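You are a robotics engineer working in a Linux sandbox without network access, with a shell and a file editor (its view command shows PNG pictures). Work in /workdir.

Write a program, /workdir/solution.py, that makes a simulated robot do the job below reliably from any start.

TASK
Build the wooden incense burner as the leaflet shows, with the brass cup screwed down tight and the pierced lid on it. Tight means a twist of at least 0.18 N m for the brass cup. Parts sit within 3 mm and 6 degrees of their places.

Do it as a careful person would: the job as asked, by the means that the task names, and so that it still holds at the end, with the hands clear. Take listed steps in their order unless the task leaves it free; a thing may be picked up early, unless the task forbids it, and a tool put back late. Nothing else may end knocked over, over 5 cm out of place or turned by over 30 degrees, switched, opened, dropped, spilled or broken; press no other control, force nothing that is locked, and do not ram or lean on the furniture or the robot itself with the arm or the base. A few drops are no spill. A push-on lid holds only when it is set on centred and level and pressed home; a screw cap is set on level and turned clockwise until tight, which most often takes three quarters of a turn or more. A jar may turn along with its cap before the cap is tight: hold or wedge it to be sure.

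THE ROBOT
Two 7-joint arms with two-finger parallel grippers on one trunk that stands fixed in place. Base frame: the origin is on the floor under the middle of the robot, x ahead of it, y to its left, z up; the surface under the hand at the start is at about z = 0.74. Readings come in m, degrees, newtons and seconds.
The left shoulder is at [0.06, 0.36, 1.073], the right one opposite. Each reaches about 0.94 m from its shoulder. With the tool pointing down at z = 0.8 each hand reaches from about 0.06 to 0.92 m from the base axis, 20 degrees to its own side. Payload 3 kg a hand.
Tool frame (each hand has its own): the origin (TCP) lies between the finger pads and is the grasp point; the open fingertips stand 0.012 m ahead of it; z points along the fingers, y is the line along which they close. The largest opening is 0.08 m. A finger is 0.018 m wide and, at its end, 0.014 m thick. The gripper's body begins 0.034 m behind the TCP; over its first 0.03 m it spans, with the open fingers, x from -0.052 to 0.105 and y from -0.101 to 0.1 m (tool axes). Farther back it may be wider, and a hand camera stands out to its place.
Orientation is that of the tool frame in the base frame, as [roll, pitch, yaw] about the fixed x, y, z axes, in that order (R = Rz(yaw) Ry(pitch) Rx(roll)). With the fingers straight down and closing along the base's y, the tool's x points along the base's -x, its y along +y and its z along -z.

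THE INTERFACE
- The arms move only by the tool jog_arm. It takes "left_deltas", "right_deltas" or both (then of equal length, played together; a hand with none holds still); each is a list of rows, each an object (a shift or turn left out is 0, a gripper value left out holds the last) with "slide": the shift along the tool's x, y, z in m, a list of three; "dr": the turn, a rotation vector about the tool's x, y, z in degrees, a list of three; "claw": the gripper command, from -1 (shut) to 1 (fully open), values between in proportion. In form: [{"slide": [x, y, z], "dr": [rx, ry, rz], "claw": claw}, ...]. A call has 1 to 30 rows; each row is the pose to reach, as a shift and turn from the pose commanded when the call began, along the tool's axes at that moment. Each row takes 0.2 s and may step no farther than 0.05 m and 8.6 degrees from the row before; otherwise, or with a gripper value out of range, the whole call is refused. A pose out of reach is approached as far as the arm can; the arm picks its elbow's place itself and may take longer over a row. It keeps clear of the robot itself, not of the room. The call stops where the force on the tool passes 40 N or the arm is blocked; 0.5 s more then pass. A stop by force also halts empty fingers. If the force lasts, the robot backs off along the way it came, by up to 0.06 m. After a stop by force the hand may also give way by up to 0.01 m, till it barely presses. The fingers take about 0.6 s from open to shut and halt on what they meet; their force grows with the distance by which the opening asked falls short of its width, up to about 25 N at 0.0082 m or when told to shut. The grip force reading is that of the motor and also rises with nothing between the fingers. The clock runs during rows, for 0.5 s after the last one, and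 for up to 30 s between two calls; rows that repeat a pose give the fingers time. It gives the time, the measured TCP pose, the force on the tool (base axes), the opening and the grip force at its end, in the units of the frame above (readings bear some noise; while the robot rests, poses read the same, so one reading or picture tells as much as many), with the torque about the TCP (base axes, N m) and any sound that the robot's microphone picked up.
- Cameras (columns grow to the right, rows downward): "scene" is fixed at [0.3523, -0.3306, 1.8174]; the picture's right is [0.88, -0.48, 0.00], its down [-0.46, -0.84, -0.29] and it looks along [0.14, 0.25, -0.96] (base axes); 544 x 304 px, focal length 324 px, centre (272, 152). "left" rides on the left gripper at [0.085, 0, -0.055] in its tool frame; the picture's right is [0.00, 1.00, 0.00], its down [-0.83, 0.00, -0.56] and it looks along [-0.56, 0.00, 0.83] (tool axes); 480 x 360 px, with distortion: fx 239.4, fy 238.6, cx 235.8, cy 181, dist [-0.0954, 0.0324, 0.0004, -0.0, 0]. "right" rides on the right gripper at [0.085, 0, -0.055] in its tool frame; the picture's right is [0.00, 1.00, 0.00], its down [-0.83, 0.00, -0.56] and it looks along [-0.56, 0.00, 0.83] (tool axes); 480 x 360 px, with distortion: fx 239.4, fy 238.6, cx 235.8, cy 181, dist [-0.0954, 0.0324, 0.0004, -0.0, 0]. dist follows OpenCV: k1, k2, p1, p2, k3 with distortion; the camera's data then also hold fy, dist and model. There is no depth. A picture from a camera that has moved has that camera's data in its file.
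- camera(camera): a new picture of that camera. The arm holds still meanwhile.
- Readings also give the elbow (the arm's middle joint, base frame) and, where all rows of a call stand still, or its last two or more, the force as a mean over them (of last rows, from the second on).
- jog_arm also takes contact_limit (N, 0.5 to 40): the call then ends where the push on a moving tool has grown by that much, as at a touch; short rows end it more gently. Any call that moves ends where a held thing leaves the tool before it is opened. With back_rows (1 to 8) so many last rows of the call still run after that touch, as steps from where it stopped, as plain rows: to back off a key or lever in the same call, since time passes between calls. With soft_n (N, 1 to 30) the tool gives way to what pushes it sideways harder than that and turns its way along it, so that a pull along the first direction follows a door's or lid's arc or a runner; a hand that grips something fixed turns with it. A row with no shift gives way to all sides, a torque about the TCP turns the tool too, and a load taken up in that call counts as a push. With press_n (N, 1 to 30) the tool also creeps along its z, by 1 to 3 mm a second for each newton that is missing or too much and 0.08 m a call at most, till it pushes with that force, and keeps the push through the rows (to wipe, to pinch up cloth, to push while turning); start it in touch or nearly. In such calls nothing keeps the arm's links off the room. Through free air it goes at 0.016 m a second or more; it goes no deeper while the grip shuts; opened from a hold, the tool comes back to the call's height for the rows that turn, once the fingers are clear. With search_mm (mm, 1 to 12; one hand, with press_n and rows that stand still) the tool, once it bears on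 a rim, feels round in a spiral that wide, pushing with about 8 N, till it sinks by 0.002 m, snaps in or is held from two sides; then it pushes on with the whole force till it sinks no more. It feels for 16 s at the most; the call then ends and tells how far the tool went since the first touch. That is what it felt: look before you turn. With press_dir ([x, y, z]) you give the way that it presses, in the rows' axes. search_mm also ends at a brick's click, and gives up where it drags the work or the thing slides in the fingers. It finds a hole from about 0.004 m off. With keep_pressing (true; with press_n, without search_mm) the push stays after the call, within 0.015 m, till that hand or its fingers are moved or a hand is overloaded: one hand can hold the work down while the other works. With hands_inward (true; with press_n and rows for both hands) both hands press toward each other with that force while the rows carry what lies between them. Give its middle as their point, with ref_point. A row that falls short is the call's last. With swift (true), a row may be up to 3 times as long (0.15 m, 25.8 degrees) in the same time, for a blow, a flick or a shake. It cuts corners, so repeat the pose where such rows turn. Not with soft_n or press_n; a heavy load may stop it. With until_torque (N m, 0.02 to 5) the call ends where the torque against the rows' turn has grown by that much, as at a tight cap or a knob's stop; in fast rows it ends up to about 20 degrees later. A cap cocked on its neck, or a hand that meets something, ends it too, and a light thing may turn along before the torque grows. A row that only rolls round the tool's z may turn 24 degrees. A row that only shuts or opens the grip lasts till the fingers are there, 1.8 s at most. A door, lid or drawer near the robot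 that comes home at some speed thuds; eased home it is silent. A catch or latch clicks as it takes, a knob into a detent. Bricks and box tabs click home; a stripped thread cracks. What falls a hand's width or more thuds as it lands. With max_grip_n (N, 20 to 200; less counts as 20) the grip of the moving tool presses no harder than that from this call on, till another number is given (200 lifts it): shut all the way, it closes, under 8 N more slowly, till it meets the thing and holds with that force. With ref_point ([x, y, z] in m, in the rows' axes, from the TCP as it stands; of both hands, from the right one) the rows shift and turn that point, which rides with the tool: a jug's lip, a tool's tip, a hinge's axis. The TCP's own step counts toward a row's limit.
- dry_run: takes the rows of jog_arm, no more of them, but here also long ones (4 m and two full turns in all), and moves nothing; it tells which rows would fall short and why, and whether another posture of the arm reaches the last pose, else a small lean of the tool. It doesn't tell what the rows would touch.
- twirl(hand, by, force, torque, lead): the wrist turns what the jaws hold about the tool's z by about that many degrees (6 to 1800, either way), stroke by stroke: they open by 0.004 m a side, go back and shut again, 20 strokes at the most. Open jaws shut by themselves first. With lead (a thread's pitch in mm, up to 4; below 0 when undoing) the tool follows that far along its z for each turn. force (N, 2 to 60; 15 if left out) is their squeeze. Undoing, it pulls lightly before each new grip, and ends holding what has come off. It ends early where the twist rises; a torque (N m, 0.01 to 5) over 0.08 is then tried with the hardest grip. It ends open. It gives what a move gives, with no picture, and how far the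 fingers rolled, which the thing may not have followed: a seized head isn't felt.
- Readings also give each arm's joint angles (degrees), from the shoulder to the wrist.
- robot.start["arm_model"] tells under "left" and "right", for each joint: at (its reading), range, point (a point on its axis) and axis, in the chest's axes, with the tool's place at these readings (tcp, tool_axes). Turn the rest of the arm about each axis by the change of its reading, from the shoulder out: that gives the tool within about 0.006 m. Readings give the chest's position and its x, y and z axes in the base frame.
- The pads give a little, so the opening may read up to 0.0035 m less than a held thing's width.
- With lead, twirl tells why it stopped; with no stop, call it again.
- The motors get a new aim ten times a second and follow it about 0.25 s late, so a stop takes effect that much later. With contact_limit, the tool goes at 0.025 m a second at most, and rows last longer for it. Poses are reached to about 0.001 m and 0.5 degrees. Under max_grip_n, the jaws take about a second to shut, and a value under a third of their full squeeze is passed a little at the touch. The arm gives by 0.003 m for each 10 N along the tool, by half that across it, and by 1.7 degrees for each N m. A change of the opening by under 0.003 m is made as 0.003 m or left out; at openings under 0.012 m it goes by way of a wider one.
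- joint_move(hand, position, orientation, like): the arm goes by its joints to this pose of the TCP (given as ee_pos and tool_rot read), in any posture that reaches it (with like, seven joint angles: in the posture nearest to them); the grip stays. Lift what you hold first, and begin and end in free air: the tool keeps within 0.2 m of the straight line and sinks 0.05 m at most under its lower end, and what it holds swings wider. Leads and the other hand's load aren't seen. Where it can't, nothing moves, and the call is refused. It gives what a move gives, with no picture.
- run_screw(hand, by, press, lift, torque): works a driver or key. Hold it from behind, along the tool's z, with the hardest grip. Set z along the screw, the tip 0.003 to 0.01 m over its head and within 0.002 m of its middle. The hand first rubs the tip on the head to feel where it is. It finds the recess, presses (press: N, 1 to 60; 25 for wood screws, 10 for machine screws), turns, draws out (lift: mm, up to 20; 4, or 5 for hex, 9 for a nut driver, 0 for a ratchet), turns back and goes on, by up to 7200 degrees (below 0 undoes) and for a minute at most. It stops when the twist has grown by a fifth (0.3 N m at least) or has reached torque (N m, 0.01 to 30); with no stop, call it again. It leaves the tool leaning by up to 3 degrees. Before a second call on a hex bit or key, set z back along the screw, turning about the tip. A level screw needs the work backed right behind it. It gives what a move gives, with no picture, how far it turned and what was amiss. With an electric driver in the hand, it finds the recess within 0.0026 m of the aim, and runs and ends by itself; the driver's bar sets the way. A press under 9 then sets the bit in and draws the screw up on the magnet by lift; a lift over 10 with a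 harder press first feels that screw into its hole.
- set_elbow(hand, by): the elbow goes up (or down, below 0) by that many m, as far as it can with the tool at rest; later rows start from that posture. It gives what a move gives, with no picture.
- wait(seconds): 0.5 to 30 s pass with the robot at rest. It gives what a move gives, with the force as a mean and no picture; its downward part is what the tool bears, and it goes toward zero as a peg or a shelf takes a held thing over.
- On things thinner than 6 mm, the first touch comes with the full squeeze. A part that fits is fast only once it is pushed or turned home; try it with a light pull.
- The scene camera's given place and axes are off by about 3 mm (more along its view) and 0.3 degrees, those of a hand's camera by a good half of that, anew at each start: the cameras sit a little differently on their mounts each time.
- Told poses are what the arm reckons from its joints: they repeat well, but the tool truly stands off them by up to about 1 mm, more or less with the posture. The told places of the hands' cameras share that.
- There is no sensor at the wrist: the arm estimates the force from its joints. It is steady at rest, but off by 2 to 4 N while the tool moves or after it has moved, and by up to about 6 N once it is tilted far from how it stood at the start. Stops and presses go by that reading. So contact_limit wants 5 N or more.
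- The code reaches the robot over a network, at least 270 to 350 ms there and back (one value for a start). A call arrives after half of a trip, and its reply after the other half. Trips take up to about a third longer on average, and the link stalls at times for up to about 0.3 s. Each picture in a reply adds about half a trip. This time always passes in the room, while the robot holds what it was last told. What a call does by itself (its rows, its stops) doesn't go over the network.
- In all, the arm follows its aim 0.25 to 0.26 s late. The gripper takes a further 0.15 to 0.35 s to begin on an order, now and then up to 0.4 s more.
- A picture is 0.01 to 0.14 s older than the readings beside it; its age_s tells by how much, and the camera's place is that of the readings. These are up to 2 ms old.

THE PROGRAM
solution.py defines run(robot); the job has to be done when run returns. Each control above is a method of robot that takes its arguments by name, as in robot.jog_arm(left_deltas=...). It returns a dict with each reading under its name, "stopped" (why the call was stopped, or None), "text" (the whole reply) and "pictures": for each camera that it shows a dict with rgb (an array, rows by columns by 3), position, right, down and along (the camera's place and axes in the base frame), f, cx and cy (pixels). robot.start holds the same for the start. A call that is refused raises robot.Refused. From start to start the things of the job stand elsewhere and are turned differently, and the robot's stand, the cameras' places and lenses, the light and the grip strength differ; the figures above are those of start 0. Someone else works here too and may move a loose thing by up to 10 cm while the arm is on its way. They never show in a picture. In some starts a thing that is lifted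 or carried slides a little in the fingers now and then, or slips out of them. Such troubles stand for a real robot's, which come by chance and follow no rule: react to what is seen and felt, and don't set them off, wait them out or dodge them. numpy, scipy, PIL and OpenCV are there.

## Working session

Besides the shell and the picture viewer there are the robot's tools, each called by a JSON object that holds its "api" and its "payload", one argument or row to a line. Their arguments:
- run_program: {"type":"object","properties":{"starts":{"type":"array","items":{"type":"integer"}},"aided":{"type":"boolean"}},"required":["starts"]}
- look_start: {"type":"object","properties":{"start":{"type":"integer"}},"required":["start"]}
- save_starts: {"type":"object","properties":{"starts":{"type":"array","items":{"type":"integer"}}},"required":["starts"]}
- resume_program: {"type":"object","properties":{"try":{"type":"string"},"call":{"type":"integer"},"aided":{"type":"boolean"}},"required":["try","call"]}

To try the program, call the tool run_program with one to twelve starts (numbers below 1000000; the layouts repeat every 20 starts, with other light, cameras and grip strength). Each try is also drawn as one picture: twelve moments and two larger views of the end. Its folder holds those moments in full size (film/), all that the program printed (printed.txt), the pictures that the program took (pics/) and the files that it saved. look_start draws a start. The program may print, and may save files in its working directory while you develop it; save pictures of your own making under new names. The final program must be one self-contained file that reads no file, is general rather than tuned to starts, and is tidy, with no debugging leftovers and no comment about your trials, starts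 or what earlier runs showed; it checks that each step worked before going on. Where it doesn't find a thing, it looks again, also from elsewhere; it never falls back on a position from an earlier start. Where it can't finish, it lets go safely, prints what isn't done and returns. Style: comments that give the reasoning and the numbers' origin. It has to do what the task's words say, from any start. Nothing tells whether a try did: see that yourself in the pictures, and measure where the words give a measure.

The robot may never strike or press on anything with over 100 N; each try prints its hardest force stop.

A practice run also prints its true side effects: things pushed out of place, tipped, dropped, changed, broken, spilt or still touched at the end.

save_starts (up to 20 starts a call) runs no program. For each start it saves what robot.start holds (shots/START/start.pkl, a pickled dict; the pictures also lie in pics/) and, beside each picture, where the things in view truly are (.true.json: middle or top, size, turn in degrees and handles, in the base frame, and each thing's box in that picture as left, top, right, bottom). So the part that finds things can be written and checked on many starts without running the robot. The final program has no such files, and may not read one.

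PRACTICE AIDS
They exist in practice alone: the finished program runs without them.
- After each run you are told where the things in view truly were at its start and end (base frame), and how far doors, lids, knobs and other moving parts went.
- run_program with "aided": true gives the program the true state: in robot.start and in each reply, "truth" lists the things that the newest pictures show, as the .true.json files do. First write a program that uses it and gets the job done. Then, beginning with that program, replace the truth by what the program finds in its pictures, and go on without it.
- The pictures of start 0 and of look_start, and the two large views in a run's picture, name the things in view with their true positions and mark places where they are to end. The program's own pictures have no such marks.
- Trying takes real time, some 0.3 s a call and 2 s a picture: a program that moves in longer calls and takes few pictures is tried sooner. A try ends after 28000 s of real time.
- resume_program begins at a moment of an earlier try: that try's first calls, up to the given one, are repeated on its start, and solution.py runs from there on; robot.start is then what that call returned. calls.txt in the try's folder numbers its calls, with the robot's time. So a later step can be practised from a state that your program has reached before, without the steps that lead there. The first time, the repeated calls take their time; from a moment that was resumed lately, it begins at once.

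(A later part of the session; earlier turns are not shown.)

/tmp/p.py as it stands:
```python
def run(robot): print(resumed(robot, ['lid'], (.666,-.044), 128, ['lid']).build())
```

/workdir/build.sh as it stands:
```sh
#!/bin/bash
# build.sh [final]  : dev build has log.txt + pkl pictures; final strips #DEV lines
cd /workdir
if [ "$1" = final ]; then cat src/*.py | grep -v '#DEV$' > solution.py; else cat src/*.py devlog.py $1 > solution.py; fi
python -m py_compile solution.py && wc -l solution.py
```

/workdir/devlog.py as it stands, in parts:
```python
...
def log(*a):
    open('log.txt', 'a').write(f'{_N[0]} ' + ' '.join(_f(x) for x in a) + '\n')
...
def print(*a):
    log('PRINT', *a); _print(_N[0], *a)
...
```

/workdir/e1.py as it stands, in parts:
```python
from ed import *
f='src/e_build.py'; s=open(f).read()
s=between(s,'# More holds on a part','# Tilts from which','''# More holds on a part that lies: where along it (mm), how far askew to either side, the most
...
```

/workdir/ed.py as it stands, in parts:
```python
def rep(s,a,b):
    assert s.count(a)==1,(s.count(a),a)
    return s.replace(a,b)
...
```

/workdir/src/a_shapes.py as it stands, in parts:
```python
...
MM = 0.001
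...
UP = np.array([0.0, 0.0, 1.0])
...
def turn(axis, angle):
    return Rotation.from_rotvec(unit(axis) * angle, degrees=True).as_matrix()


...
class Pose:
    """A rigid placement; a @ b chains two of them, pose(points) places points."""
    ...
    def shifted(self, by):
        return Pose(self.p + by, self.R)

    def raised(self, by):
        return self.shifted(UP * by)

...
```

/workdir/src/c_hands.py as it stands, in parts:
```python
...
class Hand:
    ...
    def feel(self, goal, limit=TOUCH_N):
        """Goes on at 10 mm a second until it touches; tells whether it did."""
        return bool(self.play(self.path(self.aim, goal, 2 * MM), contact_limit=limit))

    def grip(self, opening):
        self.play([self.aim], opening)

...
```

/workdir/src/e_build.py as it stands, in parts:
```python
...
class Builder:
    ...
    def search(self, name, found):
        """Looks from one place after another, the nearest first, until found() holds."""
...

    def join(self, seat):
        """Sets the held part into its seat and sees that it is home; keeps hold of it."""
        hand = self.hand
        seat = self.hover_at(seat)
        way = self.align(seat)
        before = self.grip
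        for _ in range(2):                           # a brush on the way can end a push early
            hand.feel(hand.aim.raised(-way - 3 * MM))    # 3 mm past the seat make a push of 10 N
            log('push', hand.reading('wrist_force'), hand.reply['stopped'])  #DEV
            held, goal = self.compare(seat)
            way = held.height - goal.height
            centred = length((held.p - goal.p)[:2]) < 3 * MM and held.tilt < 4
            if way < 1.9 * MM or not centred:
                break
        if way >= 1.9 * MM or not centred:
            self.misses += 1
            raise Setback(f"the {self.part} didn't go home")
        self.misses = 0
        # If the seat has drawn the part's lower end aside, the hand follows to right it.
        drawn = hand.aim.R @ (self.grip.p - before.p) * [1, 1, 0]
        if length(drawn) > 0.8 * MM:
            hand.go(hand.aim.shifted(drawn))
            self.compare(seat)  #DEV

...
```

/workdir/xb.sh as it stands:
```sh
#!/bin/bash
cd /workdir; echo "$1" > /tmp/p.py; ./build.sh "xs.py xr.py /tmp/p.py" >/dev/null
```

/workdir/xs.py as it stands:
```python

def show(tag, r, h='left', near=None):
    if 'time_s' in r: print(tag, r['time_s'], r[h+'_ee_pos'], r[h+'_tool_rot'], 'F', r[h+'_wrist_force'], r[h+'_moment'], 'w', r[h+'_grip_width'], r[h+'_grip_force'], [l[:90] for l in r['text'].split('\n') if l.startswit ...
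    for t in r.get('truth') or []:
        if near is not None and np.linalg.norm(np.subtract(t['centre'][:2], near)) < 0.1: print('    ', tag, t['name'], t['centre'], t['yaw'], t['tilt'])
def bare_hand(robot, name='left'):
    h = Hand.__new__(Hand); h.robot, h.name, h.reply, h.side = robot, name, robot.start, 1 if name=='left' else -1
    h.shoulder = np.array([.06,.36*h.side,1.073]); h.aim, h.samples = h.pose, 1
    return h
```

{"api": "run_program", "payload": {
  "starts": [200,201,202,203,204,205,206,207,208,209]
}}

```text
start 200: the program ran to its end; ended at 553 s after 351 calls; force stops 0; side effects: none; picture: runs/051_start200/film.png
truly, at the start (base frame, m): burner foot middle [0.532, -0.096, 0.806], turned 93.0 degrees; brass pillar middle [0.559, 0.22, 0.791], turned -124.0 degrees; brass pillar middle [0.533, 0.182, 0.791], turned -124.0 degrees; brass pillar middle [0.508, 0.144, 0.791], turned -124.0 degrees; brass pillar middle [0.482, 0.106, 0.791], turned -124.0 degrees; burner crown middle [0.663, -0.283, 0.77], turned -142.0 degrees; pierced lid middle [0.436, -0.282, 0.766], turned -97.0 degrees; brass cup middle [0.577, -0.483, 0.766], turned 106.0 degrees; pillar rack middle [0.52, 0.163, 0.753], turned -124.0 degrees; leaflet middle [0.872, 0.051, 0.873], turned -85.0 degrees
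truly, at the end (base frame, m): burner foot middle [0.536, -0.092, 0.806], turned 74.0 degrees; brass pillar middle [0.517, -0.058, 0.821], turned -138.0 degrees; brass pillar middle [0.502, -0.111, 0.821], turned 177.0 degrees; brass pillar middle [0.556, -0.126, 0.821], turned -138.0 degrees; brass pillar middle [0.571, -0.073, 0.821], turned 132.0 degrees; burner crown middle [0.537, -0.092, 0.876], turned 164.0 degrees; pierced lid middle [0.537, -0.092, 0.932], turned -84.0 degrees; brass cup middle [0.536, -0.092, 0.887], turned 128.0 degrees
351 The incense burner is built.

start 201: the program ran to its end; ended at 584 s after 365 calls; force stops 0; side effects: none; picture: runs/051_start201/film.png
truly, at the start (base frame, m): burner foot middle [0.652, 0.058, 0.806], turned 19.0 degrees; brass pillar middle [0.536, 0.351, 0.791], turned -80.0 degrees; brass pillar middle [0.544, 0.306, 0.791], turned -80.0 degrees; brass pillar middle [0.552, 0.261, 0.791], turned -80.0 degrees; brass pillar middle [0.56, 0.215, 0.791], turned -80.0 degrees; burner crown middle [0.593, -0.21, 0.77], turned -70.0 degrees; pierced lid middle [0.636, -0.336, 0.766], turned -69.0 degrees; brass cup middle [0.637, -0.423, 0.766], turned -58.0 degrees; pillar rack middle [0.548, 0.283, 0.753], turned -80.0 degrees
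truly, at the end (base frame, m): burner foot middle [0.653, 0.057, 0.806], turned 16.0 degrees; brass pillar middle [0.619, 0.077, 0.821], turned -106.0 degrees; burner crown middle [0.653, 0.058, 0.876], turned -74.0 degrees; pierced lid middle [0.653, 0.058, 0.932], turned -50.0 degrees; brass cup middle [0.653, 0.057, 0.887], turned -77.0 degrees; pillar rack middle [0.548, 0.283, 0.753], turned -80.0 degrees
116 Setback: the part slipped out of the fingers.
365 The incense burner is built.

start 202: the program ran to its end; ended at 526 s after 330 calls; force stops 0; side effects: none; picture: runs/051_start202/film.png
truly, at the start (base frame, m): burner foot middle [0.642, 0.001, 0.806], turned 160.0 degrees; brass pillar middle [0.639, 0.33, 0.791], turned -99.0 degrees; brass pillar middle [0.632, 0.284, 0.791], turned -99.0 degrees; brass pillar middle [0.624, 0.239, 0.791], turned -99.0 degrees; brass pillar middle [0.617, 0.193, 0.791], turned -99.0 degrees; burner crown middle [0.388, -0.008, 0.77], turned 9.0 degrees; pierced lid middle [0.628, -0.382, 0.766], turned -83.0 degrees; brass cup middle [0.64, -0.239, 0.766], turned -143.0 degrees; pillar rack middle [0.628, 0.261, 0.753], turned -99.0 degrees; leaflet middle [0.874, -0.093, 0.873], turned -90.0 degrees
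truly, at the end (base frame, m): burner foot middle [0.646, 0.008, 0.806], turned 156.0 degrees; brass pillar middle [0.632, 0.045, 0.821], turned -101.0 degrees; brass pillar middle [0.609, -0.005, 0.821], turned -56.0 degrees; brass pillar middle [0.66, -0.028, 0.821], turned -146.0 degrees; burner crown middle [0.646, 0.009, 0.876], turned 66.0 degrees; pierced lid middle [0.645, 0.008, 0.932], turned -69.0 degrees; brass cup middle [0.646, 0.008, 0.887], turned -149.0 degrees; pillar rack middle [0.628, 0.261, 0.753], turned -99.0 degrees
330 The incense burner is built.

start 203: the program ran to its end; ended at 562 s after 344 calls; force stops 0; side effects: none; picture: runs/051_start203/film.png
truly, at the start (base frame, m): burner foot middle [0.53, -0.019, 0.806], turned 80.0 degrees; brass pillar middle [0.677, 0.256, 0.791], turned -97.0 degrees; brass pillar middle [0.671, 0.21, 0.791], turned -97.0 degrees; brass pillar middle [0.665, 0.165, 0.791], turned -97.0 degrees; brass pillar middle [0.659, 0.119, 0.791], turned -97.0 degrees; burner crown middle [0.596, -0.21, 0.77], turned 45.0 degrees; pierced lid middle [0.74, -0.434, 0.766], turned -55.0 degrees; brass cup middle [0.599, -0.346, 0.766], turned -167.0 degrees; pillar rack middle [0.668, 0.187, 0.753], turned -97.0 degrees; leaflet middle [0.914, -0.02, 0.873], turned -87.0 degrees
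truly, at the end (base frame, m): burner foot middle [0.536, -0.021, 0.806], turned 72.0 degrees; brass pillar middle [0.518, 0.014, 0.821], turned -92.0 degrees; brass pillar middle [0.501, -0.04, 0.821], turned -46.0 degrees; brass pillar middle [0.554, -0.056, 0.821], turned -139.0 degrees; brass pillar middle [0.571, -0.003, 0.821], turned -140.0 degrees; burner crown middle [0.536, -0.021, 0.876], turned 72.0 degrees; pierced lid middle [0.536, -0.022, 0.932], turned -40.0 degrees; brass cup middle [0.536, -0.021, 0.887], turned -165.0 degrees
344 The incense burner is built.

start 204: the program ran to its end; ended at 548 s after 352 calls; force stops 0; side effects: none; picture: runs/051_start204/film.png
truly, at the start (base frame, m): burner foot middle [0.627, 0.072, 0.806], turned 21.0 degrees; brass pillar middle [0.531, 0.34, 0.791], turned -82.0 degrees; brass pillar middle [0.538, 0.294, 0.791], turned -82.0 degrees; brass pillar middle [0.545, 0.249, 0.791], turned -82.0 degrees; brass pillar middle [0.552, 0.203, 0.791], turned -82.0 degrees; burner crown middle [0.649, -0.152, 0.77], turned 97.0 degrees; pierced lid middle [0.402, -0.091, 0.766], turned 109.0 degrees; brass cup middle [0.654, -0.32, 0.766], turned -40.0 degrees; pillar rack middle [0.542, 0.271, 0.753], turned -82.0 degrees
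truly, at the end (base frame, m): burner foot middle [0.629, 0.079, 0.806], turned 3.0 degrees; burner crown middle [0.629, 0.079, 0.876], turned 93.0 degrees; pierced lid middle [0.63, 0.078, 0.932], turned 108.0 degrees; brass cup middle [0.629, 0.079, 0.887], turned -60.0 degrees; pillar rack middle [0.542, 0.271, 0.753], turned -82.0 degrees
352 The incense burner is built.

start 205: the program ran to its end; ended at 665 s after 399 calls; force stops 0; side effects: none; picture: runs/051_start205/film.png
truly, at the start (base frame, m): burner foot middle [0.52, 0.033, 0.806], turned 152.0 degrees; brass pillar middle [0.66, 0.332, 0.791], turned -94.0 degrees; brass pillar middle [0.656, 0.286, 0.791], turned -94.0 degrees; brass pillar middle [0.653, 0.24, 0.791], turned -94.0 degrees; brass pillar middle [0.65, 0.194, 0.791], turned -94.0 degrees; burner crown middle [0.636, -0.223, 0.77], turned 86.0 degrees; pierced lid middle [0.66, -0.098, 0.766], turned 96.0 degrees; brass cup middle [0.649, 0.042, 0.766], turned 94.0 degrees; pillar rack middle [0.655, 0.263, 0.753], turned -94.0 degrees; leaflet middle [0.837, 0.129, 0.873], turned -97.0 degrees; clay pot middle [0.89, -0.42, 0.786], turned -90.0 degrees
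truly, at the end (base frame, m): burner foot middle [0.521, 0.032, 0.806], turned 142.0 degrees; burner crown middle [0.521, 0.032, 0.876], turned 142.0 degrees; pierced lid middle [0.521, 0.032, 0.932], turned -161.0 degrees; brass cup middle [0.521, 0.032, 0.887], turned 154.0 degrees; pillar rack middle [0.655, 0.263, 0.753], turned -94.0 degrees
333 Setback: the lid didn't go home.
366 Setback: the lid didn't go home.
372 Setback: the part slipped out of the fingers.
399 The incense burner is built.

start 206: the program ran to its end; ended at 550 s after 331 calls; force stops 0; side effects: none; picture: runs/051_start206/film.png
truly, at the start (base frame, m): burner foot middle [0.489, 0.129, 0.806], turned 159.0 degrees; brass pillar middle [0.643, 0.402, 0.791], turned -91.0 degrees; brass pillar middle [0.642, 0.356, 0.791], turned -91.0 degrees; brass pillar middle [0.641, 0.31, 0.791], turned -91.0 degrees; brass pillar middle [0.64, 0.264, 0.791], turned -91.0 degrees; burner crown middle [0.578, -0.109, 0.77], turned 136.0 degrees; pierced lid middle [0.434, -0.281, 0.766], turned 33.0 degrees; brass cup middle [0.753, -0.148, 0.766], turned -170.0 degrees; pillar rack middle [0.642, 0.333, 0.753], turned -91.0 degrees
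truly, at the end (base frame, m): burner foot middle [0.49, 0.131, 0.806], turned 147.0 degrees; brass pillar middle [0.482, 0.169, 0.821], turned -110.0 degrees; brass pillar middle [0.451, 0.123, 0.821], turned -67.0 degrees; brass pillar middle [0.528, 0.139, 0.821], turned -111.0 degrees; brass pillar middle [0.498, 0.092, 0.821], turned -156.0 degrees; burner crown middle [0.49, 0.131, 0.876], turned 146.0 degrees; pierced lid middle [0.49, 0.131, 0.932], turned 73.0 degrees; brass cup middle [0.49, 0.131, 0.887], turned 152.0 degrees; pillar rack middle [0.642, 0.333, 0.753], turned -91.0 degrees
123 Setback: the cup isn't where it was.
331 The incense burner is built.

start 207: the program ran to its end; ended at 656 s after 396 calls; force stops 0; side effects: none; picture: runs/051_start207/film.png
truly, at the start (base frame, m): burner foot middle [0.531, 0.044, 0.806], turned 3.0 degrees; brass pillar middle [0.686, 0.344, 0.791], turned -98.0 degrees; brass pillar middle [0.679, 0.298, 0.791], turned -98.0 degrees; brass pillar middle [0.673, 0.253, 0.791], turned -98.0 degrees; brass pillar middle [0.667, 0.207, 0.791], turned -98.0 degrees; burner crown middle [0.573, -0.17, 0.77], turned 145.0 degrees; pierced lid middle [0.791, -0.333, 0.766], turned 12.0 degrees; brass cup middle [0.708, -0.193, 0.766], turned 121.0 degrees; pillar rack middle [0.676, 0.276, 0.753], turned -98.0 degrees
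truly, at the end (base frame, m): burner foot middle [0.535, 0.048, 0.806], turned -10.0 degrees; brass pillar middle [0.513, 0.08, 0.821], turned -87.0 degrees; brass pillar middle [0.503, 0.026, 0.821], turned -177.0 degrees; brass pillar middle [0.557, 0.016, 0.821], turned -132.0 degrees; burner crown middle [0.536, 0.048, 0.876], turned 170.0 degrees; pierced lid middle [0.536, 0.048, 0.932], turned 84.0 degrees; brass cup middle [0.535, 0.048, 0.887], turned 124.0 degrees; pillar rack middle [0.676, 0.276, 0.753], turned -98.0 degrees
348 Setback: the lid didn't go home.
396 The incense burner is built.

start 208: the program ran to its end; ended at 683 s after 400 calls; force stops 0; side effects: none; picture: runs/051_start208/film.png
truly, at the start (base frame, m): burner foot middle [0.675, -0.105, 0.806], turned 79.0 degrees; brass pillar middle [0.649, 0.15, 0.791], turned -125.0 degrees; brass pillar middle [0.622, 0.112, 0.791], turned -125.0 degrees; brass pillar middle [0.596, 0.074, 0.791], turned -125.0 degrees; brass pillar middle [0.57, 0.036, 0.791], turned -125.0 degrees; burner crown middle [0.434, -0.174, 0.77], turned 124.0 degrees; pierced lid middle [0.557, -0.491, 0.766], turned -58.0 degrees; brass cup middle [0.706, -0.266, 0.766], turned -131.0 degrees; pillar rack middle [0.609, 0.093, 0.753], turned -125.0 degrees
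truly, at the end (base frame, m): burner foot middle [0.68, -0.102, 0.806], turned 75.0 degrees; brass pillar middle [0.646, -0.121, 0.821], turned 178.0 degrees; brass pillar middle [0.661, -0.068, 0.821], turned -117.0 degrees; brass pillar middle [0.7, -0.136, 0.821], turned -131.0 degrees; brass pillar middle [0.715, -0.082, 0.821], turned 14.0 degrees; burner crown middle [0.681, -0.102, 0.876], turned 74.0 degrees; pierced lid middle [0.681, -0.101, 0.932], turned -27.0 degrees; brass cup middle [0.68, -0.102, 0.887], turned -164.0 degrees
15 Setback: the part slipped out of the fingers.
400 The incense burner is built.

start 209: the program ran to its end; ended at 569 s after 350 calls; force stops 0; side effects: none; picture: runs/051_start209/film.png
truly, at the start (base frame, m): burner foot middle [0.384, -0.058, 0.806], turned -105.0 degrees; brass pillar middle [0.552, 0.338, 0.791], turned -82.0 degrees; brass pillar middle [0.559, 0.292, 0.791], turned -82.0 degrees; brass pillar middle [0.565, 0.247, 0.791], turned -82.0 degrees; brass pillar middle [0.572, 0.201, 0.791], turned -82.0 degrees; burner crown middle [0.607, -0.112, 0.77], turned -75.0 degrees; pierced lid middle [0.616, -0.365, 0.766], turned 155.0 degrees; brass cup middle [0.524, -0.257, 0.766], turned -77.0 degrees; pillar rack middle [0.562, 0.27, 0.753], turned -82.0 degrees; leaflet middle [0.811, -0.032, 0.873], turned -85.0 degrees
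truly, at the end (base frame, m): burner foot middle [0.387, -0.053, 0.806], turned -112.0 degrees; brass pillar middle [0.372, -0.016, 0.821], turned -145.0 degrees; brass pillar middle [0.351, -0.067, 0.821], turned 170.0 degrees; brass pillar middle [0.424, -0.037, 0.821], turned -96.0 degrees; brass pillar middle [0.402, -0.089, 0.821], turned -145.0 degrees; burner crown middle [0.387, -0.052, 0.876], turned -22.0 degrees; pierced lid middle [0.388, -0.052, 0.932], turned 154.0 degrees; brass cup middle [0.387, -0.053, 0.887], turned -99.0 degrees; pillar rack middle [0.562, 0.27, 0.753], turned -82.0 degrees
112 Setback: the part slipped out of the fingers.
350 The incense burner is built.
```

```bash
cd /workdir && awk '$1>=318 && $1<400' runs/051_start205/log.txt | grep -a "grip\|held\|hyp\|compare\|push\|PRINT\|choose\|down" | sed 's/stopped in row \([0-9]*\).*/stop\1/; s/held lid ([^)]*)/held/' | cut -c1-110; echo; awk '$1>=333 && $1<350' runs/051_start207/log.txt | grep -a "grip\|held\|hyp\|compare\|push\|PRINT\|choose\|down" | sed 's/stopped in row \([0-9]*\).*/stop\1/; s/held lid ([^)]*)/held/' | cut -c1-110
```

```text
323 grip lid 0.0137 (-0.4 -0.0 44.0 y30.2 t0.2)
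325 choose right -19.4 -11 (521.2 32.2 949.9 y74.6 t0.2) 6
327 hyp 0.83 0.85 0.87
327 helds0.83 (0.4 -0.1 43.4 y0.0 t0.2)
329 hyp 0.72 0.73 0.74
329 helds0.72 (0.4 0.1 42.9 y0.0 t0.2)
329 compare (521.0 31.8 739.7 y-37.7 t0.1)s0.80 off [ -0.1  -0.1 -12.5]
330 push [0.3, 0.1, 0.4] stop8
331 hyp 0.75 0.72 0.77
331 helds0.75 (0.7 -0.2 43.1 y0.0 t0.2)
331 compare (521.0 31.8 740.0 y-37.7 t0.1)s0.81 off [-0.2  0.  -6. ]
332 push [1.7, -0.8, 0.1] stop5
333 hyp 0.72 0.72 0.75
333 helds0.72 (0.8 0.1 43.2 y0.0 t0.1)
333 compare (520.8 31.9 739.9 y-37.7 t0.1)s0.82 off [-0.3  0.  -5.9]
333 PRINT Setback: the lid didn't go home.
336 choose right -16.2 -23 (390.0 -100.0 783.2 y60.0 t0.1) 117
339 down (390.3 -99.8 783.7 y60.1 t0.2) [2.0, 3.1, 3.2] None
346 choose left -15.1 24 (390.4 -100.4 783.6 y-74.8 t0.0) 49
354 grip lid 0.014 (-0.5 -0.1 44.4 y-75.1 t0.1)
356 choose left -19.8 20 (520.7 32.9 950.3 y-60.2 t0.3) 6
358 hyp 0.82 0.83 0.83
358 helds0.82 (0.6 0.2 43.9 y-0.0 t0.1)
360 hyp 0.83 0.84 0.84
360 helds0.83 (0.4 0.4 43.7 y-0.0 t0.1)
360 compare (521.2 32.4 739.9 y-37.8 t0.2)s0.78 off [ -0.1  -0.9 -13.1]
362 hyp 0.8 0.79 0.83
362 helds0.80 (-0.1 0.7 43.7 y-0.0 t0.1)
362 compare (521.3 32.3 740.0 y-37.8 t0.2)s0.79 off [ -0.4   0.1 -12.7]
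363 push [-1.3, 1.0, 1.4] stop8
364 hyp 0.73 0.74 0.8
364 helds0.73 (-0.3 -0.0 44.2 y-0.0 t0.1)
364 compare (521.1 32.4 740.0 y-37.8 t0.2)s0.82 off [-0.9  0.1 -5.6]
365 push [-0.7, 0.3, 1.0] stop5
366 hyp 0.7 0.7 0.77
366 helds0.70 (-0.6 -0.0 44.0 y-0.0 t0.1)
366 compare (521.0 32.5 739.9 y-37.8 t0.2)s0.81 off [-0.6  0.1 -5.1]
366 PRINT Setback: the lid didn't go home.
369 choose left -15.4 36 (430.0 220.0 784.0 y-30.0 t0.1) 162
372   >> jog_arm stop5
372 PRINT Setback: the part slipped out of the fingers.
377 choose left -19.3 14 (422.9 217.2 784.0 y-52.5 t0.0) 54
385 grip lid 0.014 (-0.8 0.1 43.8 y-30.1 t0.0)
387 choose left -18.4 65 (521.1 32.3 949.6 y-15.3 t0.2) 6
389 hyp 0.79 0.8 0.79
389 helds0.79 (-1.2 0.1 44.2 y0.0 t0.0)
391 hyp 0.79 0.8 0.79
391 helds0.79 (-0.9 0.0 43.4 y0.0 t0.0)
391 compare (521.4 32.2 739.7 y-37.8 t0.2)s0.84 off [ -0.1   0.1 -12. ]
393 hyp 0.8 0.81 0.82
393 helds0.80 (-0.8 0.3 43.3 y0.0 t0.1)
393 compare (521.5 32.5 739.7 y-37.8 t0.1)s0.82 off [  0.3   1.2 -12.9]
394 push [-2.6, 1.9, 7.6] None
395 hyp 0.77 0.78 0.75
395 helds0.77 (-1.4 0.0 43.4 y0.0 t0.1)
395 compare (521.8 32.3 739.8 y-37.8 t0.1)s0.81 off [-0.1  0.5  0. ]
399 PRINT The incense burner is built.

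336 grip lid 0.0136 (0.2 -0.0 43.9 y74.9 t0.1)
338 choose right -19.9 -29 (534.9 48.5 949.4 y57.1 t0.2) 6
340 hyp 0.84 0.84 0.85
340 helds0.84 (0.9 0.3 43.9 y-0.0 t0.1)
342 hyp 0.82 0.83 0.84
342 helds0.82 (1.1 -0.2 43.8 y0.0 t0.2)
342 compare (534.8 47.9 739.5 y-10.4 t0.1)s0.80 off [  0.3  -0.9 -13.3]
344 hyp 0.87 0.88 0.88
344 helds0.87 (1.1 -0.2 43.4 y-0.0 t0.2)
344 compare (535.2 47.9 739.4 y-10.4 t0.1)s0.81 off [ -0.2   0.1 -12.6]
345 push [-2.1, 0.4, -2.7] stop8
346 hyp 0.85 0.84 0.86
346 helds0.85 (0.4 0.1 43.7 y-0.0 t0.2)
346 compare (534.9 48.0 739.4 y-10.4 t0.1)s0.80 off [-0.4 -0.  -5.4]
347 push [-2.1, 1.1, -3.2] stop5
348 hyp 0.85 0.85 0.84
348 helds0.85 (1.3 -0.4 43.3 y-0.0 t0.2)
348 compare (535.1 47.8 739.4 y-10.4 t0.1)s0.79 off [-0.2 -0.1 -6.1]
348 PRINT Setback: the lid didn't go home.
```

```bash
cd /workdir && cat > t29.py <<'EOF'
import glob,re,sys,numpy as np
want=sys.argv[1]
for d in sorted(sum([glob.glob('runs/'+g) for g in sys.argv[2:]],[])):
    try: L=open(d+'/log.txt').read().split('\n')
    except: continue
    part=None; pre=None; push=None
    for l in L:
        m=re.match(r'(\d+) grip (\w+)',l)
        if m: part=m[2]
        m=re.search(r'choose (\w)',l)
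        if m: h=m[1]
        m=re.search(r'held \w+ \([^)]*\)s\S+ \((\S+ \S+)',l)
        if m: g=m[1]
        if part!=want: continue
        m=re.search(r'push (\[[^]]*\]) (\w+)(?: in row (\d+))?',l)
        if m: push=(m[1],m[3] or '-')
        m=re.search(r'compare .* off \[(.*)\]',l)
        if m:
            o=' '.join(m[1].split())
            if push: print(d[5:8],d[14:],h,'g',g,'|',pre.rsplit(' ',1)[0],'|',*push,'|',o)
            pre=o; push=None
EOF
python t29.py lid '028*' '035*' '038*' '049*' '051*'
```

```text
028 60 r g 0.4 0.0 | 0.1 -0. | [-2.6, 0.2, 6.7] - | -1. 0.1 0.2
028 61 r g -0.5 -0.1 | 0.4 -0. | [0.0, -2.8, 8.1] - | -1.3 -0. 0.3
028 63 r g -0.8 0.6 | 0.3 0.5 | [-0.6, -0.6, 4.9] - | -0.3 0.2 0.1
028 70 r g -0.5 -0.2 | 0.1 -0.2 | [-1.8, -0.4, 7.6] - | -0.2 -0.1 -0.1
028 74 r g 0.6 -0.2 | 0.4 -0. | [-0.2, 0.4, 6.7] - | -0.2 -0.3 0.1
035 100 r g 0.1 -0.1 | -0.2 0.2 | [-2.2, -0.8, -0.9] 7 | 0. 0. -5.5
035 100 r g -0.1 0.3 | 0.3 -0.2 | [-3.8, -2.0, 6.8] - | 0. -0.2 0.2
035 101 r g -0.8 0.0 | 0.2 -0. | [-1.4, -1.0, 8.2] - | -1.4 0.2 0.2
035 102 r g -0.5 -0.1 | 0.2 -0.3 | [-2.5, -1.2, 4.0] - | -0.3 -0.4 0.1
035 103 r g -0.6 -0.1 | 0.5 -0.2 | [-3.9, -0.8, 7.2] - | -0.2 -0.3 0.
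035 104 l g 0.1 0.1 | 0.6 0.2 | [-0.3, 1.1, 5.6] - | -1.2 0. 0.3
035 105 r g 0.1 0.5 | -0.1 0.3 | [-0.2, -3.7, 6.9] - | -1.1 0. 0.2
035 106 r g -1.2 -0.1 | -0.1 0.5 | [-2.3, -1.3, 7.6] - | -0.9 -0.2 0.
035 108 r g -0.7 0.2 | 0.4 -0. | [-1.5, -2.0, 6.0] - | -0.1 0.4 0.3
035 109 r g -1.7 0.2 | 0.1 0.2 | [-1.8, -2.2, 8.6] - | -0.8 0.2 -0.
038 111 r g 0.3 0.2 | -0.1 -0.5 | [-1.8, -1.8, 6.4] - | -0.2 -0.2 0.1
038 113 r g -1.1 0.0 | -0.1 0.5 | [-1.4, -0.5, 3.9] - | -0.2 0.7 0.
038 114 r g -1.6 0.1 | 0.4 0.4 | [-2.0, 0.2, 4.9] - | -0.7 0.5 -0.
038 115 r g -0.8 0.1 | 0.3 -0.5 | [0.8, 1.6, 5.2] - | -0.2 -0.3 0.1
038 116 r g -0.4 -0.1 | -0.4 0.1 | [-0.7, -2.1, 6.8] - | -1. -0.1 0.4
038 118 r g -0.9 0.1 | -0.3 -0.2 | [-1.0, -0.3, 5.9] - | -0.7 -0.2 -0.
038 119 r g -0.5 -0.3 | -0.4 0.3 | [-2.6, -0.7, 7.6] - | -0.1 0.5 -0.
038 127 r g -0.6 0.5 | 0.6 -0. | [-2.5, -2.3, 7.3] - | -0.4 -0.1 0.1
038 128 r g -0.7 0.3 | 0.4 0.4 | [-1.3, 1.1, 7.8] - | -0.9 0.2 0.1
038 130 r g -0.4 -0.2 | 0. 0.1 | [-1.1, -0.1, 4.4] - | -0.7 0.5 0.2
038 132 r g -0.9 0.3 | 0.2 0.4 | [0.6, 0.3, 0.9] 8 | -0.6 0.3 -0.
049 143 r g 17.2 -0.3 | -4.5 0.5 | [-1.5, -1.2, 8.0] - | -0.3 -0.3 0.
049 146 l g -16.8 -0.1 | 5. 0.2 | [0.5, 1.6, 1.5] 9 | -0.7 -0.6 -0.7
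049 153 r g -0.2 0.2 | 0.2 0.1 | [-1.2, -1.3, 5.7] - | -0.1 0.2 -0.
049 160 r g 0.3 -0.0 | -0.2 0.3 | [-1.8, -0.8, 6.4] - | -0.1 0.4 0.
051 200 r g 0.0 0.1 | 0.2 0.1 | [-3.7, -1.4, 7.9] - | -0.8 -0.1 0.3
051 201 r g 0.4 0.7 | -0.2 0.4 | [-1.6, -2.5, 6.5] - | -0.8 0.1 -0.1
051 202 r g -0.6 -0.4 | -0.3 0.2 | [-1.3, -1.6, 4.6] - | 0. 0.1 0.3
051 203 r g -0.7 0.1 | 0.1 -0.2 | [0.0, -2.5, 5.7] - | -0.6 -0.1 0.2
051 204 l g -0.5 -0.1 | 0.2 -0.3 | [-2.7, -0.5, 10.0] - | -1.4 0.1 0.2
051 205 r g 0.7 -0.2 | -0.1 -0.1 | [0.3, 0.1, 0.4] 8 | -0.2 0. -6.
051 205 r g 0.8 0.1 | -0.2 0. | [1.7, -0.8, 0.1] 5 | -0.3 0. -5.9
051 205 l g -0.3 -0.0 | -0.4 0.1 | [-1.3, 1.0, 1.4] 8 | -0.9 0.1 -5.6
051 205 l g -0.6 -0.0 | -0.9 0.1 | [-0.7, 0.3, 1.0] 5 | -0.6 0.1 -5.1
051 205 l g -1.4 0.0 | 0.3 1.2 | [-2.6, 1.9, 7.6] - | -0.1 0.5 0.
051 206 r g -0.7 0.3 | 0.2 0. | [-2.0, -1.7, 7.4] - | -1.1 -0.2 0.3
051 207 r g 0.4 0.1 | -0.2 0.1 | [-2.1, 0.4, -2.7] 8 | -0.4 -0. -5.4
051 207 r g 1.3 -0.4 | -0.4 -0. | [-2.1, 1.1, -3.2] 5 | -0.2 -0.1 -6.1
051 207 l g 0.4 -0.5 | 0.6 -0.2 | [0.8, -1.2, -0.1] 7 | -0.7 -0.6 -6.
051 207 l g -0.5 -0.1 | -0.7 -0.6 | [0.6, -0.5, 7.6] - | -0.9 -0.2 -0.2
051 208 r g -0.6 0.3 | -0.1 -0.2 | [-1.6, -0.7, 8.7] - | -1.3 0.2 0.4
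051 209 r g 0.1 -0.0 | -0.5 -0.3 | [-1.7, 0.3, 6.6] - | -1.5 -0.3 0.2
```

```bash
cd /workdir && grep -ah "heard" runs/0[3-5]*/log.txt | sed 's/.*heard: //; s/ stopped.*//' | tr ',' '\n' | sed 's/^ //' | sort | uniq -c; sed -n '328,331p' runs/051_start205/calls.txt
```

```text
     88 thud
328 543.2 s jog_arm
329 543.6 s camera
330 546.4 s jog_arm
331 546.8 s camera
```

```bash
cd /workdir && ./xb.sh "
def run(robot):
    h = bare_hand(robot, 'right'); a = h.pose; out = []
    for dx, dy in [(0,0),(-.7,0),(-1.4,0),(-2.1,0),(.7,0),(1.4,0),(0,.7),(0,1.4),(0,-.7),(0,-1.4),(0,0)]:
        p = a @ Pose([dx*MM, dy*MM, 0]); h.go(p.raised(4*MM)); h.go(p, step=2*MM)
        t = h.feel(p.raised(-14*MM)); q = (a.inverse() @ h.pose).p / MM
        _print(dx, dy, t, q.round(1), h.reading('wrist_force'))
        h.go(h.aim.at_height(a.height), step=4*MM)
"
```

```text
(no output)
```

{"api": "resume_program", "payload": {
  "try": "051_start205",
  "call": 329
}}

```text
start 205: the program ran to its end; ended at 611 s after 44 calls; force stops 0; side effects: burner lid is still touched; picture: runs/052_start205/film.png
truly, at the start (base frame, m): burner foot middle [0.52, 0.033, 0.806], turned 152.0 degrees; brass pillar middle [0.66, 0.332, 0.791], turned -94.0 degrees; brass pillar middle [0.656, 0.286, 0.791], turned -94.0 degrees; brass pillar middle [0.653, 0.24, 0.791], turned -94.0 degrees; brass pillar middle [0.65, 0.194, 0.791], turned -94.0 degrees; burner crown middle [0.636, -0.223, 0.77], turned 86.0 degrees; pierced lid middle [0.66, -0.098, 0.766], turned 96.0 degrees; brass cup middle [0.649, 0.042, 0.766], turned 94.0 degrees; pillar rack middle [0.655, 0.263, 0.753], turned -94.0 degrees; leaflet middle [0.837, 0.129, 0.873], turned -97.0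 degrees; clay pot middle [0.89, -0.42, 0.786], turned -90.0 degrees
truly, at the end (base frame, m): burner foot middle [0.521, 0.032, 0.806], turned 142.0 degrees; brass pillar middle [0.516, 0.071, 0.821], turned -115.0 degrees; brass pillar middle [0.482, 0.026, 0.821], turned -70.0 degrees; brass pillar middle [0.56, 0.037, 0.821], turned -70.0 degrees; brass pillar middle [0.526, -0.007, 0.821], turned -116.0 degrees; burner crown middle [0.521, 0.032, 0.876], turned 142.0 degrees; pierced lid middle [0.522, 0.032, 0.945], turned 120.0 degrees; brass cup middle [0.521, 0.032, 0.887], turned 154.0 degrees; pillar rack middle [0.655, 0.263, 0.753], turned -94.0 degrees; leaflet middle [0.837, 0.129, 0.873], turned -97.0 degrees
0 0 True [ 0.2 -0.4  6.6] [-0.2, 0.9, -0.9]
-0.7 0 True [-0.4  0.   6. ] [0.0, 0.5, 2.8]
-1.4 0 True [-1.1 -0.   5.7] [-0.1, -0.7, 0.1]
-2.1 0 True [-1.7 -0.2  5.5] [0.3, 2.1, 0.0]
0.7 0 False [ 0.4 -0.  12.2] [-0.5, 0.2, 3.9]
1.4 0 False [ 0.9 -0.4 12.3] [0.7, 0.9, 4.9]
0 0.7 True [0.4 0.5 7.5] [-0.8, -1.1, 0.7]
0 1.4 False [ 0.2  1.1 12.3] [0.8, -2.7, 5.2]
0 -0.7 True [-0.1 -0.1  7. ] [0.6, 1.3, 1.0]
0 -1.4 True [ 0.  -0.9  6.5] [1.3, 0.6, 2.9]
0 0 True [-0.   0.4  7.1] [0.2, -0.8, 0.1]
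```

```bash
cd /workdir && ./xb.sh "
def run(robot):
    h = bare_hand(robot, 'right'); a = h.pose; out = []
    for dx, dy in [(0,0),(-.7,0),(-1.4,0),(0,-1.4),(2.1,.7),(2.8,.7),(3.5,.7),(1,2.1),(1,2.8),(0,0)]:
      for tw in (0, 50):
        p = a @ Pose([dx*MM, dy*MM, 0]); h.go(p.raised(4*MM)); h.go(p, step=2*MM)
        t = h.feel(Pose(p.p, turn(UP, -tw) @ p.R).raised(-14*MM)); q = (a.inverse() @ h.pose).p / MM
        _print(dx, dy, tw, t, q.round(1), h.reading('wrist_force'))
        h.go(h.aim.at_height(a.height), step=4*MM)
"
```

```text
(no output)
```

{"api": "resume_program", "payload": {
  "try": "051_start205",
  "call": 329
}}

```text
start 205: the program ran to its end; ended at 679 s after 80 calls; force stops 0; side effects: burner lid is still touched; picture: runs/053_start205/film.png
truly, at the start (base frame, m): burner foot middle [0.52, 0.033, 0.806], turned 152.0 degrees; brass pillar middle [0.66, 0.332, 0.791], turned -94.0 degrees; brass pillar middle [0.656, 0.286, 0.791], turned -94.0 degrees; brass pillar middle [0.653, 0.24, 0.791], turned -94.0 degrees; brass pillar middle [0.65, 0.194, 0.791], turned -94.0 degrees; burner crown middle [0.636, -0.223, 0.77], turned 86.0 degrees; pierced lid middle [0.66, -0.098, 0.766], turned 96.0 degrees; brass cup middle [0.649, 0.042, 0.766], turned 94.0 degrees; pillar rack middle [0.655, 0.263, 0.753], turned -94.0 degrees; leaflet middle [0.837, 0.129, 0.873], turned -97.0 degrees; clay pot middle [0.89, -0.42, 0.786], turned -90.0 degrees
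truly, at the end (base frame, m): burner foot middle [0.521, 0.032, 0.806], turned 142.0 degrees; burner crown middle [0.521, 0.032, 0.876], turned 142.0 degrees; pierced lid middle [0.522, 0.032, 0.945], turned 72.0 degrees; brass cup middle [0.521, 0.032, 0.887], turned 154.0 degrees; pillar rack middle [0.655, 0.263, 0.753], turned -94.0 degrees; leaflet middle [0.837, 0.129, 0.873], turned -97.0 degrees
0 0 0 True [ 0.3 -0.1  6.2] [-0.2, 0.9, -0.9]
0 0 50 False [ 0.  -0.1 12.2] [-2.7, -2.2, 6.2]
-0.7 0 0 True [-1.   0.2  6.1] [1.4, 2.1, 1.6]
-0.7 0 50 False [-0.3 -0.1 12. ] [-2.9, -1.7, 5.0]
-1.4 0 0 True [-2.1 -0.3  5.3] [1.7, -0.7, 1.4]
-1.4 0 50 False [-1.1 -0.4 11.7] [-0.8, -3.4, 6.1]
0 -1.4 0 True [-1.2 -0.5  7.1] [0.1, 1.5, 1.6]
0 -1.4 50 False [ 0.1 -1.1 12.4] [1.7, 1.2, 3.9]
2.1 0.7 0 False [ 1.2  0.5 12.4] [1.3, 2.4, 3.5]
2.1 0.7 50 False [ 1.6  0.4 12.4] [3.3, -0.7, 2.5]
2.8 0.7 0 False [ 2.2  0.6 11.9] [1.4, 2.2, 6.5]
2.8 0.7 50 False [ 1.8  0.3 11.8] [1.6, 1.4, 5.7]
3.5 0.7 0 False [ 2.5  1.2 11.4] [2.2, 2.2, 7.0]
3.5 0.7 50 False [ 2.   0.4 11.8] [2.2, 2.0, 5.5]
1 2.1 0 True [0.8 1.8 6. ] [3.3, 0.9, 0.7]
1 2.1 50 False [ 0.7  1.3 12.3] [3.2, -0.5, 1.4]
1 2.8 0 True [1.1 1.5 6.4] [1.7, -0.2, 1.5]
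1 2.8 50 False [ 1.2  1.7 12.4] [3.1, -3.7, 2.6]
0 0 0 True [-0.4  0.3  6.2] [-0.9, 0.5, 1.9]
0 0 50 False [ 0.2  0.2 12.7] [1.7, 0.9, 2.8]
```

```bash
cd /workdir && for p in pillar crown cup; do echo $p; python t29.py $p '035*' '037*' '038*' '042*' '049*' '051*' > /tmp/o; wc -l < /tmp/o; awk '$NF<-1.2' /tmp/o; python - <<'EOF'
import numpy as np
a=np.array([[float(x) for x in l.split('|')[-1].split()] for l in open('/tmp/o')]); print(a.mean(0).round(2),a.std(0).round(2),a.min(0),a.max(0))
EOF
done; cat runs/03[578]*/printed.txt runs/04[29]*/printed.txt runs/051*/printed.txt | sed 's/^[0-9]* //' | cut -c1-60 | sort | uniq -c | sort -rn
```

```text
pillar
211
037 103 l g 0.6 -0.5 | 0.1 0.5 | [-4.0, 1.5, 6.6] - | -0.3 -0. -1.3
038 115 r g 0.9 0.6 | 0.4 0.3 | [-1.8, -1.1, 8.7] - | 0.2 -0.3 -1.7
038 119 r g 0.4 -0.1 | 0.6 -0.1 | [-0.5, -0.5, 8.3] - | -0.2 0.2 -1.3
049 149 l g 0.5 0.4 | -0. -0. | [0.4, 1.3, 7.0] - | -0.2 -0.2 -1.5
051 200 r g 1.1 -0.7 | 0. -0.4 | [-1.9, -1.6, 8.3] - | -0.5 0.2 -1.3
051 205 l g 1.0 0.2 | -0.1 0.5 | [-2.9, 2.7, 9.4] - | -0.2 -0.2 -1.4
051 208 r g 0.2 -0.1 | 0.6 0.1 | [-3.0, -1.3, 9.5] - | -0.1 -0.6 -1.4
[-0.29  0.06 -0.47] [0.29 0.29 0.45] [-1.1 -0.8 -1.7] [0.7 0.8 0.8]
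crown
41
[-0.43 -0.06  0.12] [0.34 0.36 0.35] [-1.  -0.8 -0.6] [0.4 0.7 0.7]
cup
38
[-0.06  0.09  0.24] [0.29 0.35 0.13] [-0.7 -0.7 -0.2] [0.7 0.7 0.5]
     66 Setback: the part slipped out of the fingers.
     42 The incense burner is built.
     21 Setback: the pillar isn't where it seemed to be.
     20 Setback: the pillar is nowhere to be seen.
     19 Setback: the pillar isn't where it was.
     17 Setback: slip.
     15 Setback: the crown is nowhere to be seen.
     13 Setback: the cup is nowhere to be seen.
     12 Setback: the cup isn't where it seemed to be.
      8 Setback: the crown isn't where it was.
      6 Setback: the cup isn't where it was.
      5 Setback: neither hand has a free way to the lid.
      4 Setback: the pillar has slid in the fingers.
      4 Setback: the lid isn't where it was.
      4 Setback: the lid isn't where it seemed to be.
      4 Setback: the lid didn't go home.
      4 Setback: the left hand didn't get through (out of reach).
      3 Not done: pillar, crown, cup, screwing, lid.
      3 Not done: cup, screwing, lid.
      2 Setback: the right hand didn't get through (stopped in row 7
      2 Setback: the left hand didn't get through (stopped in row 4 
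      2 Not done: crown, cup, screwing, lid.
      1 Setback: the right hand didn't get through (stopped in row 6
      1 Setback: the right hand didn't get through (stopped in row 1
      1 Setback: the lid has turned.
      1 Setback: the left hand didn't get through (stopped in row 3 
      1 Setback: the burner isn't where it was.
      1 Not done: pillar, pillar, crown, cup, screwing, lid.
      1 Not done: lid.
```

```bash
cd /workdir && cat > /tmp/e.py <<'EOF'
from ed import *
p='src/e_build.py'; s=open(p).read()
s=rep(s,'''            hand.feel(hand.aim.raised(-way - 3 * MM))    # 3 mm past the seat make a push of 10 N
''','''            self.push_down(way + 3 * MM)             # 3 mm past the seat make a push of 10 N
''')
s=rep(s,'''    def join(self, seat):''','''    def push_down(self, way):
        # The lid's blunt lip sticks on the cup's rim if it is 1 mm off; while it turns, it slides
        # in from 2 mm off.  Clockwise, so that it can't loosen the cup.
        spin = turn(UP, -45 if self.part == "lid" else 0)
        aim = self.hand.aim
        centre = aim(self.grip.p)
        self.hand.feel(Pose(centre, spin).raised(-way) @ aim.shifted(-centre))

    def join(self, seat):''')
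open(p,'w').write(s)
p='src/b_vision.py'; s=open(p).read()
s=s.replace('trials','shifts').replace('trial','guess')
open(p,'w').write(s)
EOF
python /tmp/e.py; ./build.sh; python names.py
```

```text
1842 solution.py
unused set()
```

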